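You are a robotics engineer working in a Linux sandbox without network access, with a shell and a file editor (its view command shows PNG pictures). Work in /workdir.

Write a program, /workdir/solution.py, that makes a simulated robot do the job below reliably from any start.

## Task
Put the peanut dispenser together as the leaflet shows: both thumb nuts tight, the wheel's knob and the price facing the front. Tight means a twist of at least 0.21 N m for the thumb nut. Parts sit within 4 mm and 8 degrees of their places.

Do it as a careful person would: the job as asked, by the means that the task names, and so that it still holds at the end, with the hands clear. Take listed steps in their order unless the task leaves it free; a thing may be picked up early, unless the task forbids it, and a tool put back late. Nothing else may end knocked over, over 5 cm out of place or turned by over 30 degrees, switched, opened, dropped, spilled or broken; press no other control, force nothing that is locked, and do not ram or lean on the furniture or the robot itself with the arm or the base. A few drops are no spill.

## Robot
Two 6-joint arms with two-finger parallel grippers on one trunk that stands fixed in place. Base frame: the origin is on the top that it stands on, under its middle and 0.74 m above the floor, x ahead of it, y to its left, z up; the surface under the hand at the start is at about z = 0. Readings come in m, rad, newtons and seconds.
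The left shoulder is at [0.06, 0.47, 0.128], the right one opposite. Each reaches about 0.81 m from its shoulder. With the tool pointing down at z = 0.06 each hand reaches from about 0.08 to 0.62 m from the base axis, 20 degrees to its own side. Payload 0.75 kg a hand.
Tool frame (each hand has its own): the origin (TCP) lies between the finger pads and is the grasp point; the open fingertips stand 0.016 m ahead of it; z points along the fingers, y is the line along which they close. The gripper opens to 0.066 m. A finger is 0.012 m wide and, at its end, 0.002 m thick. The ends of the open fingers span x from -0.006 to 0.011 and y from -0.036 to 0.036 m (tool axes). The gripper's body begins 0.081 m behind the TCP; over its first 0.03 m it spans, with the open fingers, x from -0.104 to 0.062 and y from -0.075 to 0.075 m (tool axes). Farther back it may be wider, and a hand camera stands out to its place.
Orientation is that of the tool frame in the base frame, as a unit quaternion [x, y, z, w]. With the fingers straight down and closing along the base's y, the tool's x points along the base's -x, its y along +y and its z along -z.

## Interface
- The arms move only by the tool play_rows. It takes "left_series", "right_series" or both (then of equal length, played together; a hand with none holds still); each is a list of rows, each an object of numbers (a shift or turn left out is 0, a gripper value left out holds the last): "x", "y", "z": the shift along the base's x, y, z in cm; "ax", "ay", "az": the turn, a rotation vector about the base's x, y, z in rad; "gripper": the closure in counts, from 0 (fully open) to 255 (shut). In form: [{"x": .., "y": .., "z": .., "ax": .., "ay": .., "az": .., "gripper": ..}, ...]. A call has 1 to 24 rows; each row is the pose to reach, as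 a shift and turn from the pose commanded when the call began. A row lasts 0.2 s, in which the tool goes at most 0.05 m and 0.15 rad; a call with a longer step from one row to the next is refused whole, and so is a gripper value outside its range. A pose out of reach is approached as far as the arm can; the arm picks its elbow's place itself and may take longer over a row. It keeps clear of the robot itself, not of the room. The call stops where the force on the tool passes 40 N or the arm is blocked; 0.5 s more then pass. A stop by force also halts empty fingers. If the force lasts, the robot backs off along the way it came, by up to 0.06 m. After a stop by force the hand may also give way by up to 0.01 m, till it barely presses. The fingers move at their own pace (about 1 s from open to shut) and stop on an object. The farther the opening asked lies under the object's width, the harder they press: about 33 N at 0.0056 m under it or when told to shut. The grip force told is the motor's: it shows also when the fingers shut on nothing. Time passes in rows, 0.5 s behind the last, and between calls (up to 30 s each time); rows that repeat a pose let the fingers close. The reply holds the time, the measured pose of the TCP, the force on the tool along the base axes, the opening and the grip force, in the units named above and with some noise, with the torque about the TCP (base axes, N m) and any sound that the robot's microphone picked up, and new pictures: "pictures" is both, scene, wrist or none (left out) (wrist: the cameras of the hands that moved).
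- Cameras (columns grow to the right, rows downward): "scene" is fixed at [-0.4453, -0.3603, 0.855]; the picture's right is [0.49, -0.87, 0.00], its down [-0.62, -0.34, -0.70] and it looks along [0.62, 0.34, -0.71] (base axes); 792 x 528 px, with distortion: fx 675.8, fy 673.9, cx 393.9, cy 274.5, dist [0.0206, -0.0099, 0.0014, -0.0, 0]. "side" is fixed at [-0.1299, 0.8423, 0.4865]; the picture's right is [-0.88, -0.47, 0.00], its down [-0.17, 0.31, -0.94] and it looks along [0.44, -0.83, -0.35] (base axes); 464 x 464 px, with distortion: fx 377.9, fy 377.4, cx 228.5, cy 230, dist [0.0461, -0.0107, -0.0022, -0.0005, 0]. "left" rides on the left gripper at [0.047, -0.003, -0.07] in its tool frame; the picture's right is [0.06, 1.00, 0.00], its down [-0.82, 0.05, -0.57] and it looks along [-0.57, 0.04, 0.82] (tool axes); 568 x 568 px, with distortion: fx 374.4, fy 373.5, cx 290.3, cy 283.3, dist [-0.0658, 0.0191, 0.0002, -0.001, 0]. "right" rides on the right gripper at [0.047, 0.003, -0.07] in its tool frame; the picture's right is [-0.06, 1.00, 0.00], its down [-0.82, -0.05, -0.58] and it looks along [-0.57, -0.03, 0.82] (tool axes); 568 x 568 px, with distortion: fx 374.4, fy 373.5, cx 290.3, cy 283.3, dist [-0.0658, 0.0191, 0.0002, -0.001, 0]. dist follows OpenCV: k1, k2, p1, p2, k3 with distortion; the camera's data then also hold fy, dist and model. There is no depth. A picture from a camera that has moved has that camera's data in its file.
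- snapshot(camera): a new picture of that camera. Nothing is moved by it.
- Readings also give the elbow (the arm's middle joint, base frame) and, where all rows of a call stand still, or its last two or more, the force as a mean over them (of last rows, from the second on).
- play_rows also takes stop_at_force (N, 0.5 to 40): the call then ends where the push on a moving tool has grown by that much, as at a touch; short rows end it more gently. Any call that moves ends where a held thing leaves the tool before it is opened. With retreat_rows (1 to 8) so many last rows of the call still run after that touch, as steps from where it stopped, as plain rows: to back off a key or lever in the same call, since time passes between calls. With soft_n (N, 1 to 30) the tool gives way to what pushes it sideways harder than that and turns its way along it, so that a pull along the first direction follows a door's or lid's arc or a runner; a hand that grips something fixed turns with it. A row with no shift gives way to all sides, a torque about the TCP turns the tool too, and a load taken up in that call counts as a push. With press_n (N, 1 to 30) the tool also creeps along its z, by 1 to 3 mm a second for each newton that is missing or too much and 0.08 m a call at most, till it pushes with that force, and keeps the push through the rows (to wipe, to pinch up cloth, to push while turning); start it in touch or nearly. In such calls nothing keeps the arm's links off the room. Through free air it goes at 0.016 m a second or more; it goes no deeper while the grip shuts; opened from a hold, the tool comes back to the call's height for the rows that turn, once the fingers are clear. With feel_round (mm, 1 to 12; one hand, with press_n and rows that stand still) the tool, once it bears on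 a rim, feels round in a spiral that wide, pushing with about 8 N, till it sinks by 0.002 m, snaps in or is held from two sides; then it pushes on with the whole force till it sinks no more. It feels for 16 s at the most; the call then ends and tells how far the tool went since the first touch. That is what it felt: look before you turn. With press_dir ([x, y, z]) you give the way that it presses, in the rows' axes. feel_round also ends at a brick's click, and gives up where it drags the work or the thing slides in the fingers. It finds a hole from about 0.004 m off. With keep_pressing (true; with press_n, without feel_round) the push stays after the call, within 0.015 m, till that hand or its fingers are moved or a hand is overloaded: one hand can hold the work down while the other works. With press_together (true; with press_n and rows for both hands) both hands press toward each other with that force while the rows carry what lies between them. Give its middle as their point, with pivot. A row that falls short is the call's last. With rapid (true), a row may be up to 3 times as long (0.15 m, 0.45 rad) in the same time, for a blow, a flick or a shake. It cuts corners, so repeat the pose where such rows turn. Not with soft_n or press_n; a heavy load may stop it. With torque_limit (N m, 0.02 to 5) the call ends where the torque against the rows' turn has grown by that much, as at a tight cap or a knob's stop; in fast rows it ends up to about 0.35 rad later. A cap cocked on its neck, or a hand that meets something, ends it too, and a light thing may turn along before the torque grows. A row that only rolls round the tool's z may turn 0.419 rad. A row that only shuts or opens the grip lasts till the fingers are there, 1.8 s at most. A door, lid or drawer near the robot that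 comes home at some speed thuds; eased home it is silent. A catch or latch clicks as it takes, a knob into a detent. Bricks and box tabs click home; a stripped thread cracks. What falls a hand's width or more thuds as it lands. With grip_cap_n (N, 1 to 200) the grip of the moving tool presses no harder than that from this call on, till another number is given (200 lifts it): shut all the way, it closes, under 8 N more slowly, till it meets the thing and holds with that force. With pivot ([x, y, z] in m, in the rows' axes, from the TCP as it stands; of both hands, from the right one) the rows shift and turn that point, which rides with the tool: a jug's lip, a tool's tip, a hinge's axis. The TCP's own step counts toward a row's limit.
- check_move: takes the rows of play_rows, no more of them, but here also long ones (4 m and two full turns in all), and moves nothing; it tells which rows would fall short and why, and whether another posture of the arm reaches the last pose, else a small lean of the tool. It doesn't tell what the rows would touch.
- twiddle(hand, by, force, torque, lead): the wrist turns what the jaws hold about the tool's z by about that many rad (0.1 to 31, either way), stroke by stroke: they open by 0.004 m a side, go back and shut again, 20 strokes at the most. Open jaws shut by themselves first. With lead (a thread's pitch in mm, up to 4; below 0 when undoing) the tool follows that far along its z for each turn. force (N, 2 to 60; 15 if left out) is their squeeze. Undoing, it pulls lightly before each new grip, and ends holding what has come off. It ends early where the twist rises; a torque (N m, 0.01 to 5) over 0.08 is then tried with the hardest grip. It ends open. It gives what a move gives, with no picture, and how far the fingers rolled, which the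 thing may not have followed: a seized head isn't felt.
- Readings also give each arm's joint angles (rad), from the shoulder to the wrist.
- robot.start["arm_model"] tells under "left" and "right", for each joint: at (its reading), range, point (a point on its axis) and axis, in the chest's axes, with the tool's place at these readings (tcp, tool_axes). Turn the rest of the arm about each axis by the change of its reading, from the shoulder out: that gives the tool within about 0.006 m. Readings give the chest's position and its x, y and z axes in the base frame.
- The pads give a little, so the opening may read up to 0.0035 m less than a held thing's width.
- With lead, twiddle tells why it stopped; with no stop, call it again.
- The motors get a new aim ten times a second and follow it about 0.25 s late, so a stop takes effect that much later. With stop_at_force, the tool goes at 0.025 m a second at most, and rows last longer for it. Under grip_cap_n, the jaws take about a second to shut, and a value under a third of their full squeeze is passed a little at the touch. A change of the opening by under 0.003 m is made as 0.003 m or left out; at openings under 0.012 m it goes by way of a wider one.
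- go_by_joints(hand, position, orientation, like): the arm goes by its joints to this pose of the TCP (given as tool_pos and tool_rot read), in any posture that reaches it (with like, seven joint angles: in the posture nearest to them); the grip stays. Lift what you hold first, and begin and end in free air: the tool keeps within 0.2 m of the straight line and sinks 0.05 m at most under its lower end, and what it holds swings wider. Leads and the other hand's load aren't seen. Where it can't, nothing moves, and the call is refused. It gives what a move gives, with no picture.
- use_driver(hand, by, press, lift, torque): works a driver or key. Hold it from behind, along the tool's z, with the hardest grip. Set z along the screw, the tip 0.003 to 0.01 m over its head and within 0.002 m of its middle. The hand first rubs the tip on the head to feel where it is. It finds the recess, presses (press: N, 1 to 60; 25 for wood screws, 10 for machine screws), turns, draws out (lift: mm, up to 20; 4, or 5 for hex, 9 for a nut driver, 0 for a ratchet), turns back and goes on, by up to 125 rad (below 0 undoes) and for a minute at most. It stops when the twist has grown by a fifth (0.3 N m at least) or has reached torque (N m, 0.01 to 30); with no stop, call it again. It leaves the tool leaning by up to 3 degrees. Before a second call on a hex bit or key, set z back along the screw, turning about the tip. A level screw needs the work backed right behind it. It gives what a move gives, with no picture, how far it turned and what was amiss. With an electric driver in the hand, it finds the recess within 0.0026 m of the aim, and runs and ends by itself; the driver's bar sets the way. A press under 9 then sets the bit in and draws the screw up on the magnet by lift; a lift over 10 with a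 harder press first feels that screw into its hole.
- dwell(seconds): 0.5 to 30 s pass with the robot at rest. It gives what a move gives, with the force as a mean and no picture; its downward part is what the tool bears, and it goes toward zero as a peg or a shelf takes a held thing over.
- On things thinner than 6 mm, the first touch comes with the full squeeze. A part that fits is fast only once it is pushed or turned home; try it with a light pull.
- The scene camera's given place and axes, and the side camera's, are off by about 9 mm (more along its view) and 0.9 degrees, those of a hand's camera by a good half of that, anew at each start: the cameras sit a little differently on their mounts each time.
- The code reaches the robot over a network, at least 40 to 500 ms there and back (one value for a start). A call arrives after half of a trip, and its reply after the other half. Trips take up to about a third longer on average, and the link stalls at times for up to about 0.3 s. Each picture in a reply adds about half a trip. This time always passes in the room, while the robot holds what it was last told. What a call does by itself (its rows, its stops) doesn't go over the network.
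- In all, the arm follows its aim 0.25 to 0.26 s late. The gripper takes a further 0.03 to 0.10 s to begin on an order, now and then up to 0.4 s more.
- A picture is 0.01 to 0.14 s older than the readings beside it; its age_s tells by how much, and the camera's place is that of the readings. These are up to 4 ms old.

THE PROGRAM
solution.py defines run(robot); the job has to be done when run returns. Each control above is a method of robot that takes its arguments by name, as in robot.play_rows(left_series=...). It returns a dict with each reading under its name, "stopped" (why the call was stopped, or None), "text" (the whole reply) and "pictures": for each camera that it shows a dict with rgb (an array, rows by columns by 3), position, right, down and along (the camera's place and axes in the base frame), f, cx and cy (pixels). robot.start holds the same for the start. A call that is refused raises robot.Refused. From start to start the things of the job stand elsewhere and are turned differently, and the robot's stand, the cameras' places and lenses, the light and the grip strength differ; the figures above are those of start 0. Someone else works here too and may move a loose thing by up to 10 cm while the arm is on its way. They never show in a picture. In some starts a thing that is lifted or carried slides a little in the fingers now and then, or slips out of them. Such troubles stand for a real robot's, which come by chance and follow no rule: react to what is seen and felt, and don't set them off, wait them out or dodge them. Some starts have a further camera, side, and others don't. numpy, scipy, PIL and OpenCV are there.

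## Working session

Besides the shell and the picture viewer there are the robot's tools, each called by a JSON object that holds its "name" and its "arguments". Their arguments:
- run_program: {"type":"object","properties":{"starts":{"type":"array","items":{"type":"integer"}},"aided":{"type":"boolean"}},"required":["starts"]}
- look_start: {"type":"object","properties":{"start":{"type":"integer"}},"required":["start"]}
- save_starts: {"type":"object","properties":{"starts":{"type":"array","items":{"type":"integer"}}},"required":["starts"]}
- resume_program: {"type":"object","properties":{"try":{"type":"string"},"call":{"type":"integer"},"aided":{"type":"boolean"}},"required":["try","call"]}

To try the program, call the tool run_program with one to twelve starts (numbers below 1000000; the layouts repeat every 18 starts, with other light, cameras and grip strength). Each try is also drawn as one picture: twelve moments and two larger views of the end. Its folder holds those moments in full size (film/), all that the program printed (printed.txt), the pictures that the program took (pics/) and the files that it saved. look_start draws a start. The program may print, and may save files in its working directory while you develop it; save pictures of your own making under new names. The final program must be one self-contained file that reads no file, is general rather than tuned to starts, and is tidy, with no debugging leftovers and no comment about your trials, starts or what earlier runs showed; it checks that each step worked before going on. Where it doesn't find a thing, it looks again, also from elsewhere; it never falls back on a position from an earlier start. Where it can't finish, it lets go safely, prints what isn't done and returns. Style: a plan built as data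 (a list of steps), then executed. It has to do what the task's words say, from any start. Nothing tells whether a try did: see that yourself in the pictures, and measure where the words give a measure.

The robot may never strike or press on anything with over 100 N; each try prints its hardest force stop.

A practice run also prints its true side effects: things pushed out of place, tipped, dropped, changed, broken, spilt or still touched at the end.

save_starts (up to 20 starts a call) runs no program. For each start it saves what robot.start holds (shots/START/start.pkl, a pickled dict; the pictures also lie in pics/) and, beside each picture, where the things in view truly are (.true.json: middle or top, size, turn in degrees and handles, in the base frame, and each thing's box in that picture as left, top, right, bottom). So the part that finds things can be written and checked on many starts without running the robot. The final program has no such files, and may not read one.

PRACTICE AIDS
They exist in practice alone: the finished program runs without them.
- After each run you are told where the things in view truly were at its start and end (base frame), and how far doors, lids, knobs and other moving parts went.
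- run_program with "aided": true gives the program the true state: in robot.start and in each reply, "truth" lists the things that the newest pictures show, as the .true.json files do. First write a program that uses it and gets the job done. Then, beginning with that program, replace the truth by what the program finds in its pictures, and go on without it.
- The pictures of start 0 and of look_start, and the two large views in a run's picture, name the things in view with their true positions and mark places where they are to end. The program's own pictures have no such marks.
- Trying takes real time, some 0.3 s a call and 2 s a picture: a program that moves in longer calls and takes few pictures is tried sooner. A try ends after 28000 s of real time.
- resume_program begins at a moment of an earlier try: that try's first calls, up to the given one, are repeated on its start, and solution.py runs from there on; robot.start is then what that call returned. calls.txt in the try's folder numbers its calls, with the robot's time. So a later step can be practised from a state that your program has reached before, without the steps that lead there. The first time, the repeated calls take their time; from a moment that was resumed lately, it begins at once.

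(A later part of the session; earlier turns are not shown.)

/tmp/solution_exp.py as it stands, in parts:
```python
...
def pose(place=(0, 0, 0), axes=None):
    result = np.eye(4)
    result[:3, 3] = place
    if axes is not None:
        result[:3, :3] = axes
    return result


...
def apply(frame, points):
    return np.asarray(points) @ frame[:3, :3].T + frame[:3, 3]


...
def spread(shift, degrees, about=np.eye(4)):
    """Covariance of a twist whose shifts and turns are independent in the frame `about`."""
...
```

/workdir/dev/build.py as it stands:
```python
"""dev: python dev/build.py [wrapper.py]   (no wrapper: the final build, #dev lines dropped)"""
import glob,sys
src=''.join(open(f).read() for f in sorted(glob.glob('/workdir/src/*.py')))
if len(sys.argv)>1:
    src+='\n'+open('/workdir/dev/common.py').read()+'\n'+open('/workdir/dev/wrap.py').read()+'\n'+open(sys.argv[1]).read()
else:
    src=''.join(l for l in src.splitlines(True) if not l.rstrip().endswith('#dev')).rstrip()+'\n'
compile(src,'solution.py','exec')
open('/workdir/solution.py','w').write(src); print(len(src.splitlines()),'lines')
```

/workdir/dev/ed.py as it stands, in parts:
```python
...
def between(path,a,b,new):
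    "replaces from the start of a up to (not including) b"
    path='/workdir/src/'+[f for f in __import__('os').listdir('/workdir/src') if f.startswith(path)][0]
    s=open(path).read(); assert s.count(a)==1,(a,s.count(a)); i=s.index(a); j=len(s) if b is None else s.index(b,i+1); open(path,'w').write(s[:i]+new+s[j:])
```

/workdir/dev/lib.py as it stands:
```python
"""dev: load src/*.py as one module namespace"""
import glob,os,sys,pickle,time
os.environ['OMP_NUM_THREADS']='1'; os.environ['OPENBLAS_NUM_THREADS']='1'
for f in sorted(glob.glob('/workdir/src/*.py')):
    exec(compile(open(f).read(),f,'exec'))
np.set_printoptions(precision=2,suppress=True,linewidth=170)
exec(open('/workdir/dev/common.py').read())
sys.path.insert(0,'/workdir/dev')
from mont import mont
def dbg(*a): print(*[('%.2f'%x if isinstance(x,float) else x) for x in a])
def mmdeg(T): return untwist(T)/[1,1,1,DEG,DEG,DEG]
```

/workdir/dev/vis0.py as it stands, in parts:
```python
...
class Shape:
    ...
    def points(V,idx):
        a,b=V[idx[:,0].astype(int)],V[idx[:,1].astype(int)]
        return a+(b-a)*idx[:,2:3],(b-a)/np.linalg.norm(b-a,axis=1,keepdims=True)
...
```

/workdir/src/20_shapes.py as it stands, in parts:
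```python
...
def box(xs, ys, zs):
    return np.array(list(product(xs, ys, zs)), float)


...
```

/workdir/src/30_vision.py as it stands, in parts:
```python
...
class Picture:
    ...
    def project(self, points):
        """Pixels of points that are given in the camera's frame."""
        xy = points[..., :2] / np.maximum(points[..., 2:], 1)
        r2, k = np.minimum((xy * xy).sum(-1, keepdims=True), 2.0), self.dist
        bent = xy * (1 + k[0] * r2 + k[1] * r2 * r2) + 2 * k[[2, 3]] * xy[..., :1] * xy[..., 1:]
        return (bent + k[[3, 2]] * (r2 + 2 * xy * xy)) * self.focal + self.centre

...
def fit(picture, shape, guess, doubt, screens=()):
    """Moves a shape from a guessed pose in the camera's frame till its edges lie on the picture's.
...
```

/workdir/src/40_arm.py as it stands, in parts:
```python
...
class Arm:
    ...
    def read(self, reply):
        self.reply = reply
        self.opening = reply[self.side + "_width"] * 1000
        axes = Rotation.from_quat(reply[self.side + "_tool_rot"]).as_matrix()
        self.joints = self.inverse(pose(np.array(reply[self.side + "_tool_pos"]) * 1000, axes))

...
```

```bash
cd /workdir && ls && wc -l solution.py src/* && diff -r src backup/src_034; cat dev/t_fing.py
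```

```text
backup
dev
falls
pics
runs
shots
solution.py
src
start0
v
  2046 solution.py
   108 src/10_geometry.py
   227 src/20_shapes.py
   184 src/30_vision.py
   287 src/40_arm.py
    94 src/50_plan.py
   329 src/60_world.py
   167 src/65_finder.py
    52 src/70_calibration.py
   631 src/80_job.py
  4125 total
diff -r src/30_vision.py backup/src_034/30_vision.py
175,176c175
<     light = cv2.GaussianBlur(picture.rgb.max(2), (0, 0), 1)
<     dark = (light < 2.1 * np.percentile(light, 12)).astype(np.float32)
---
>     dark = (cv2.GaussianBlur(picture.rgb.max(2), (0, 0), 1) < 75).astype(np.float32)
import sys
exec(open('/workdir/dev/lib.py').read())
from multiprocessing import Pool
def one(d):
    if not os.path.exists(d+'/log.pkl'): return []
    log,notes=pickle.load(open(d+'/log.pkl','rb')); out=[]
    if not os.path.exists(d+'/pics/000_scene.png') or not os.path.exists(d+'/ck0.pkl'): return out
    for dd in pickle.load(open(d+'/ck0.pkl','rb'))['arms']:
        a=object.__new__(Arm); a.__dict__.update(dd)
        n=[l[0] for l in log if l[1]=='snapshot' and l[2]['camera']==a.side][0]; data=picture_data(d,log,n); row=[int(d.split('start')[-1]),a.side=='right']
        for gain in (1,0.6,1.6):
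            p=Picture(dict(data,rgb=np.clip(data['rgb']*gain,0,255).astype(np.uint8)),a); f=fit_fingers(p,inv(a.stated_mount),65.9)
            row+=[f.score,norm((a.mount@f.frame)[:3,3])]
        out.append(row)
    return out
if __name__=='__main__':
    with Pool(2) as P: R=np.array(sum(P.map(one,sorted(glob.glob('/workdir/runs/02[6-9]_*')+glob.glob('/workdir/runs/03[01]_*'))),[]))
    print(len(R)); print(np.percentile(R[:,2:],[0,2,50,98,100],axis=0))
```

```bash
cd /workdir && grep -n "def fit_fingers" -A60 src/30_vision.py
```

```text
169:def fit_fingers(picture, guess, opening):
170-    """Finds the tool frame in a hand camera's frame from the dark outline of the open fingers."""
171-    fingers = Fingers(opening)
172-    points, pixels, normals = outline(picture, fingers, guess)
173-    cores = picture.project(apply(guess, np.sign(points[:, 1:2]) * (0, opening / 2 + 8, 0) + (5, 0, -10)))
174-    inward = normals * np.sign(((cores - pixels) * normals).sum(1))[:, None]
175-    light = cv2.GaussianBlur(picture.rgb.max(2), (0, 0), 1)
176-    dark = (light < 2.1 * np.percentile(light, 12)).astype(np.float32)
177-    shifts = box(np.arange(-18, 18.1, 1.5), np.arange(-18, 18.1, 1.5), np.arange(-18, 18.1, 2))
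178-    spots = picture.project(apply(guess, points[::2]) + shifts[:, None])
179-    contrast = sum(np.sign(k) * cv2.remap(dark, (spots + k * inward[::2]).astype(np.float32), None, cv2.INTER_LINEAR)
180-                   for k in (-9, -4, 4, 9))
181-    guess = pose(shifts[contrast.mean(1).argmax()]) @ guess
182-    return fit(picture, fingers, guess, spread(2, 0.5))
183-
184-
```

```bash
cd /workdir && cat src/30_vision.py && grep -n "fit_fingers" -B25 -A25 src/40_arm.py
```

```text
# ---------------------------------------------------------------- pictures and edge fitting

class Picture:
    """A picture of a hand camera, with its lens and the joint angles that it was taken at."""

    def __init__(self, data, arm):
        self.rgb, self.arm, self.joints = data["rgb"], arm, arm.joints
        self.call = data.get("call")  #dev
        self.focal, self.centre = np.array([data["f"], data["fy"]]), np.array([data["cx"], data["cy"]])
        self.dist = np.array(data["dist"], float)
        axes = Rotation.from_matrix(np.c_[data["right"], data["down"], data["along"]]).as_matrix()
        self.stated = pose(np.array(data["position"]) * 1000, axes)
        self.tone = np.sqrt(self.rgb.astype(np.float32) + 10) * 16
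        self.size = np.array(self.rgb.shape[1::-1])
        self.blocked = np.zeros(self.rgb.shape[:2], np.uint8)
        self.masks = None

    @property
    def frame(self):
        """The camera's pose in the base frame, by the arm's present calibration."""
        return self.arm.tool(self.joints) @ self.arm.mount

    @cached_property
    def logs(self):
        """The logs of red, green and blue, less the colour cast that shows on the grey fingers.

        Only the coolest part of the fingers counts, since the rest mirrors the table.
        """
        logs = np.log(cv2.GaussianBlur(self.rgb, (0, 0), 1) + np.float32(4))
        tints = (logs - logs[..., 1:2])[self.blocked > 0]
        warmth = tints[:, 0] - tints[:, 2]
        return (logs - np.median(tints[warmth <= np.percentile(warmth, 25)], axis=0)).transpose(2, 0, 1)

    @cached_property
    def yellowness(self):
        red, green, blue = self.logs
        return np.clip((np.minimum(red, green + 0.2) - blue - 0.55) / 0.3, 0, 1)

    def project(self, points):
        """Pixels of points that are given in the camera's frame."""
        xy = points[..., :2] / np.maximum(points[..., 2:], 1)
        r2, k = np.minimum((xy * xy).sum(-1, keepdims=True), 2.0), self.dist
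        bent = xy * (1 + k[0] * r2 + k[1] * r2 * r2) + 2 * k[[2, 3]] * xy[..., :1] * xy[..., 1:]
        return (bent + k[[3, 2]] * (r2 + 2 * xy * xy)) * self.focal + self.centre

    def cover(self, mask, corners, margin=4):
        """Marks in the mask what a convex body, given in the camera's frame, covers."""
        def in_view(points):
            return norm(points[:, :2], axis=1) < 1.4 * points[:, 2]

        if not in_view(corners).all():
            a, b = np.triu_indices(len(corners), 1)
            corners = np.concatenate([corners[a] + (corners[b] - corners[a]) * s for s in np.linspace(0, 1, 25)])
            corners = corners[in_view(corners)]
        if len(corners):
            hull = cv2.convexHull(self.project(corners).round().astype(np.int32))
            cv2.fillConvexPoly(mask, hull, 1)
            cv2.polylines(mask, [hull], True, 1, 2 * margin + 1)

    def shows(self, pixels):
        index = np.clip(pixels, 0, self.size - 1).astype(int)
        within = ((pixels > 3) & (pixels < self.size - 4)).all(-1)
        return within & (self.blocked[index[..., 1], index[..., 0]] == 0)

    def steps(self, pixels, normals, reach, count, yellow):
        """Along each normal, the offsets and the strengths of the strongest steps in colour."""
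        def sample(image, along=0, across=0):
            shifted = spots + (along * normals + across * normals[:, ::-1] * (1, -1))[:, None]
            return cv2.remap(image, shifted.astype(np.float32), None, cv2.INTER_LINEAR, borderMode=cv2.BORDER_REPLICATE)

        offsets = np.arange(-reach - 1.5, reach + 1.6, 0.5)
        spots = pixels[:, None] + offsets[:, None] * normals[:, None]
        tones = sum(sample(self.tone, across=k) for k in range(-2, 3)) / 5
        slope = norm(tones[:, 4:] - tones[:, :-4] + tones[:, 3:-1] - tones[:, 1:-3], axis=2) / 3
        before, here, after = slope[:, :-2], slope[:, 1:-1], slope[:, 2:]
        strength = ((here >= before) & (here > after) & self.shows(spots[:, 3:-3])) * here ** 2 / (here ** 2 + 25)
        if yellow:
            strength *= abs(sample(self.yellowness, 3) - sample(self.yellowness, -3))[:, 3:-3]
        exact = offsets[3:-3] + 0.25 * (before - after) / np.minimum(before - 2 * here + after, -1e-6)
        best = np.argsort(-strength, axis=1)[:, :count]
        return np.take_along_axis(exact, best, 1), np.take_along_axis(strength, best, 1)


class Group:
    """Shapes at fixed poses to each other, fitted as one."""

    yellow = False

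    def __init__(self, members):
        self.members = members

    def edges(self, eye):
        found = []
        for shape, frame in self.members:
            points, tangents = shape.edges(apply(inv(frame), eye))
            points, tangents = apply(frame, points), tangents @ frame[:3, :3].T
            others = [member for member in self.members if member[1] is not frame]
            seen = ~hidden(points, eye, others, -0.8)
            found.append(np.c_[points, tangents][seen])
        found = np.concatenate(found)
        return found[:, :3], found[:, 3:]


def hidden(points, eye, screens, margin):
    result = np.zeros(len(points), bool)
    for shape, frame in screens:
        result |= shape.hides(apply(inv(frame), points), apply(inv(frame), eye), margin)
    return result


def outline(picture, shape, frame, screens=(), most=900):
    """A shape's visible edge points with their pixels and normals; poses are in the camera's frame."""
    points, tangents = shape.edges(inv(frame)[:3, 3])
    placed = apply(frame, points)
    pixels = picture.project(placed)
    ways = picture.project(placed + tangents @ frame[:3, :3].T) - pixels
    lengths = norm(ways, axis=1)
    crosswise = lengths * placed[:, 2] > 0.3 * picture.focal[0]
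    index = np.flatnonzero(picture.shows(pixels) & (placed[:, 2] > 15) & crosswise)
    index = index[~hidden(placed[index], np.zeros(3), screens, 0.8)]
    index = index[::1 + len(index) // most]
    return points[index], pixels[index], ways[index, ::-1] * (-1, 1) / lengths[index, None]


@dataclass
class Fit:
    frame: np.ndarray
    doubt: np.ndarray
    score: float = 0.0
    count: int = 0


def fit(picture, shape, guess, doubt, screens=()):
    """Moves a shape from a guessed pose in the camera's frame till its edges lie on the picture's.

    Many starts are drawn from the guess's covariance `doubt`, and the best one is polished. The
    score is the share of the visible edge points that meet a clear step in colour.
    """
    frame, prior = guess, np.linalg.inv(doubt)
    for width, starts, most in ((1.0, 64, 260), (0.1, 32, 320), (0.0, 1, 900)):
        points, pixels, normals = outline(picture, shape, frame, screens, most)
        if len(points) < 12:
            return Fit(guess, doubt)
        placed = apply(frame, points)
        pull = np.c_[normals, -(normals * placed[:, :2]).sum(1) / placed[:, 2]] * picture.focal[0] / placed[:, 2:]
        pull = pull @ frame[:3, :3]
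        slopes = np.c_[pull, np.cross(points, pull)]
        squares = (slopes[:, :, None] * slopes[:, None]).reshape(-1, 36)
        scatter = np.sqrt(((slopes @ doubt) * slopes).sum(1).mean() * width)
        reach = int(np.clip(2.5 * scatter, 4, 50))
        offsets, strengths = picture.steps(pixels, normals, reach, 6 if width else 3, shape.yellow)
        moves = RANDOM.multivariate_normal(np.zeros(6), doubt * width, starts, check_valid="ignore")
        moves[0] = 0
        moved = untwist(inv(guess) @ frame)
        for blur in np.geomspace(max(1.2, 0.4 * scatter), 0.8, 10):
            misses = offsets - (moves @ slopes.T)[..., None]
            votes = strengths * np.exp(-0.5 * (misses / blur) ** 2)
            total = votes.sum(2)
            weights = total / (total + 0.15) * min(1, 150 / len(points)) / blur ** 2
            certainty = (weights @ squares).reshape(-1, 6, 6) + prior
            drive = (weights * (votes * misses).sum(2) / (total + 1e-9)) @ slopes - (moves + moved) @ prior
            moves = moves + np.linalg.solve(certainty, drive[..., None])[..., 0]
        scores = votes.max(2).mean(1)
        best = np.argmax(scores - 0.004 * (((moves + moved) @ prior) * (moves + moved)).sum(1))
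        frame = frame @ twist(moves[best])
    return Fit(frame, np.linalg.inv(certainty[best]), float(scores[best]), len(points))


def fit_fingers(picture, guess, opening):
    """Finds the tool frame in a hand camera's frame from the dark outline of the open fingers."""
    fingers = Fingers(opening)
    points, pixels, normals = outline(picture, fingers, guess)
    cores = picture.project(apply(guess, np.sign(points[:, 1:2]) * (0, opening / 2 + 8, 0) + (5, 0, -10)))
    inward = normals * np.sign(((cores - pixels) * normals).sum(1))[:, None]
    light = cv2.GaussianBlur(picture.rgb.max(2), (0, 0), 1)
    dark = (light < 2.1 * np.percentile(light, 12)).astype(np.float32)
    shifts = box(np.arange(-18, 18.1, 1.5), np.arange(-18, 18.1, 1.5), np.arange(-18, 18.1, 2))
    spots = picture.project(apply(guess, points[::2]) + shifts[:, None])
    contrast = sum(np.sign(k) * cv2.remap(dark, (spots + k * inward[::2]).astype(np.float32), None, cv2.INTER_LINEAR)
                   for k in (-9, -4, 4, 9))
    guess = pose(shifts[contrast.mean(1).argmax()]) @ guess
    return fit(picture, fingers, guess, spread(2, 0.5))


254-            return apply(self.tool(), point) - apply(goal, point)
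255-
256-        left, stalls, extra = rest() @ way, 0, 0
257-        while left > 0.5 and stalls < 5 and extra < 3:
258-            if swing:
259-                steps = SHOULDER * min(left, stride) / self.radius(point)
260-            else:
261-                stage = pose(way * max(0, left - stride)) @ goal
262-                steps = self.steps_to(stage, point, 0.4, tilt=0.025 if left > 12 else 1)
263-            if way is UP:
264-                steps[1] = max(0, steps[1]) + extra * 0.003
265-            self.nudge(steps, learn=way is not UP)
266-            before, left = left, rest() @ way
267-            extra = extra + 1 if before - left < 0.3 * min(before, stride) else 0
268-            stalls += extra > 0
269-            dbg("      lower", left, -rest()[:2], steps * 1000, self.reply[self.side + "_contact_force"])  #dev
270-            if norm(rest()[:2]) > leeway + max(0, left - stride) / 3:
271-                break
272-        return left
273-
274-    def look(self):
275-        """A new picture of the hand's camera. The first ones also tell where the camera sits on the hand."""
276-        for _ in range(4):
277-            picture = Picture(self.robot.snapshot(camera=self.side)["pictures"][self.side], self)
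278-            if self.mount is None:
279:                found = fit_fingers(picture, inv(self.stated_mount), self.opening)
280-                self.mount = inv(found.frame) if found.score > 0.75 else None
281-            if self.mount is not None:
282-                for body in Fingers(self.opening).bodies():
283-                    picture.cover(picture.blocked, apply(inv(self.mount), body))
284-                return picture
285-        raise Trouble(f"the {self.side} camera does not show the fingers clearly")
286-
287-
```

```bash
cd /workdir && cat > /tmp/e.py <<'EOF'
exec(open('dev/ed.py').read())
between('30', "    light = cv2.GaussianBlur(picture.rgb.max(2), (0, 0), 1)\n", None, '''    light = cv2.GaussianBlur(picture.rgb.max(2), (0, 0), 1)
    shifts = box(np.arange(-18, 18.1, 1.5), np.arange(-18, 18.1, 1.5), np.arange(-18, 18.1, 2))
    spots = picture.project(apply(guess, points[::2]) + shifts[:, None])
    fits = []
    for level in np.percentile(light, 12) * np.array([1.7, 2.1, 2.5]):
        dark = (light < level).astype(np.float32)
        sides = {k: cv2.remap(dark, (spots + k * inward[::2]).astype(np.float32), None, cv2.INTER_LINEAR)
                 for k in (-9, -4, 4, 9)}
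        contrast = (sides[4] + sides[9] - sides[-4] - sides[-9]).mean(1)
        fits.append(fit(picture, fingers, pose(shifts[contrast.argmax()]) @ guess, spread(2, 0.5)))
    return max(fits, key=lambda found: found.score)


''')
EOF
cat dev/ed.py; python /tmp/e.py; tail -25 src/30_vision.py; head -20 dev/lib.py
```

```text
def sub(path,a,b,n=1):
    path='/workdir/src/'+[f for f in __import__('os').listdir('/workdir/src') if f.startswith(path)][0]
    s=open(path).read(); assert s.count(a)>=1,(path,a); assert n==0 or s.count(a)==n,(path,a,s.count(a)); open(path,'w').write(s.replace(a,b))
def between(path,a,b,new):
    "replaces from the start of a up to (not including) b"
    path='/workdir/src/'+[f for f in __import__('os').listdir('/workdir/src') if f.startswith(path)][0]
    s=open(path).read(); assert s.count(a)==1,(a,s.count(a)); i=s.index(a); j=len(s) if b is None else s.index(b,i+1); open(path,'w').write(s[:i]+new+s[j:])
        scores = votes.max(2).mean(1)
        best = np.argmax(scores - 0.004 * (((moves + moved) @ prior) * (moves + moved)).sum(1))
        frame = frame @ twist(moves[best])
    return Fit(frame, np.linalg.inv(certainty[best]), float(scores[best]), len(points))


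def fit_fingers(picture, guess, opening):
    """Finds the tool frame in a hand camera's frame from the dark outline of the open fingers."""
    fingers = Fingers(opening)
    points, pixels, normals = outline(picture, fingers, guess)
    cores = picture.project(apply(guess, np.sign(points[:, 1:2]) * (0, opening / 2 + 8, 0) + (5, 0, -10)))
    inward = normals * np.sign(((cores - pixels) * normals).sum(1))[:, None]
    light = cv2.GaussianBlur(picture.rgb.max(2), (0, 0), 1)
    shifts = box(np.arange(-18, 18.1, 1.5), np.arange(-18, 18.1, 1.5), np.arange(-18, 18.1, 2))
    spots = picture.project(apply(guess, points[::2]) + shifts[:, None])
    fits = []
    for level in np.percentile(light, 12) * np.array([1.7, 2.1, 2.5]):
        dark = (light < level).astype(np.float32)
        sides = {k: cv2.remap(dark, (spots + k * inward[::2]).astype(np.float32), None, cv2.INTER_LINEAR)
                 for k in (-9, -4, 4, 9)}
        contrast = (sides[4] + sides[9] - sides[-4] - sides[-9]).mean(1)
        fits.append(fit(picture, fingers, pose(shifts[contrast.argmax()]) @ guess, spread(2, 0.5)))
    return max(fits, key=lambda found: found.score)


"""dev: load src/*.py as one module namespace"""
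import glob,os,sys,pickle,time
os.environ['OMP_NUM_THREADS']='1'; os.environ['OPENBLAS_NUM_THREADS']='1'
for f in sorted(glob.glob('/workdir/src/*.py')):
    exec(compile(open(f).read(),f,'exec'))
np.set_printoptions(precision=2,suppress=True,linewidth=170)
exec(open('/workdir/dev/common.py').read())
sys.path.insert(0,'/workdir/dev')
from mont import mont
def dbg(*a): print(*[('%.2f'%x if isinstance(x,float) else x) for x in a])
def mmdeg(T): return untwist(T)/[1,1,1,DEG,DEG,DEG]
```

```bash
cd /workdir && time python dev/t_fing.py
```

```text
96
[[0.78 0.   0.75 0.   0.81 0.02]
 [0.82 0.   0.77 0.   0.84 0.02]
 [0.91 0.16 0.89 0.16 0.93 0.24]
 [0.99 0.35 0.99 0.34 0.99 0.49]
 [0.99 0.36 0.99 0.36 0.99 0.53]]
real	0m38.176s
user	1m5.252s
sys	0m2.464s
```

```bash
cd /workdir && python dev/build.py && python dev/tidy.py; cp -r src backup/src_035 && cp solution.py backup/final_035.py && wc -l solution.py && grep -n "dbg\|#dev\|open(\|pickle" solution.py | head
```

```text
2050 lines
unused ['run']
unused in edges ['eye']
undefined []
lines 2050 over 120: []
[]
['# ---------------------------------------------------------------- poses', '# ---------------------------------------------------------------- solid models', '# ---------------------------------------------------------------- pictures and edge fitting', '# ---------------------------------------------------------------- the arms', '    # Kinematics', '    # Moves', '# ---------------------------------------------------------------- the plan', '# ---------------------------------------------------------------- the bench and the ways across it', '# ---------------------------------------------------------------- finding things', "# How each kind shows from above: as patches of colour, each a box in the thing's own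 frame.", '# ---------------------------------------------------------------- calibration', '# ---------------------------------------------------------------- the job', '    # Getting to know the bench', '    # Keeping track', '    # Taking and leaving', '    # Putting in', '    # Screwing', '    # Checking', '    # The steps']
2050 solution.py
```

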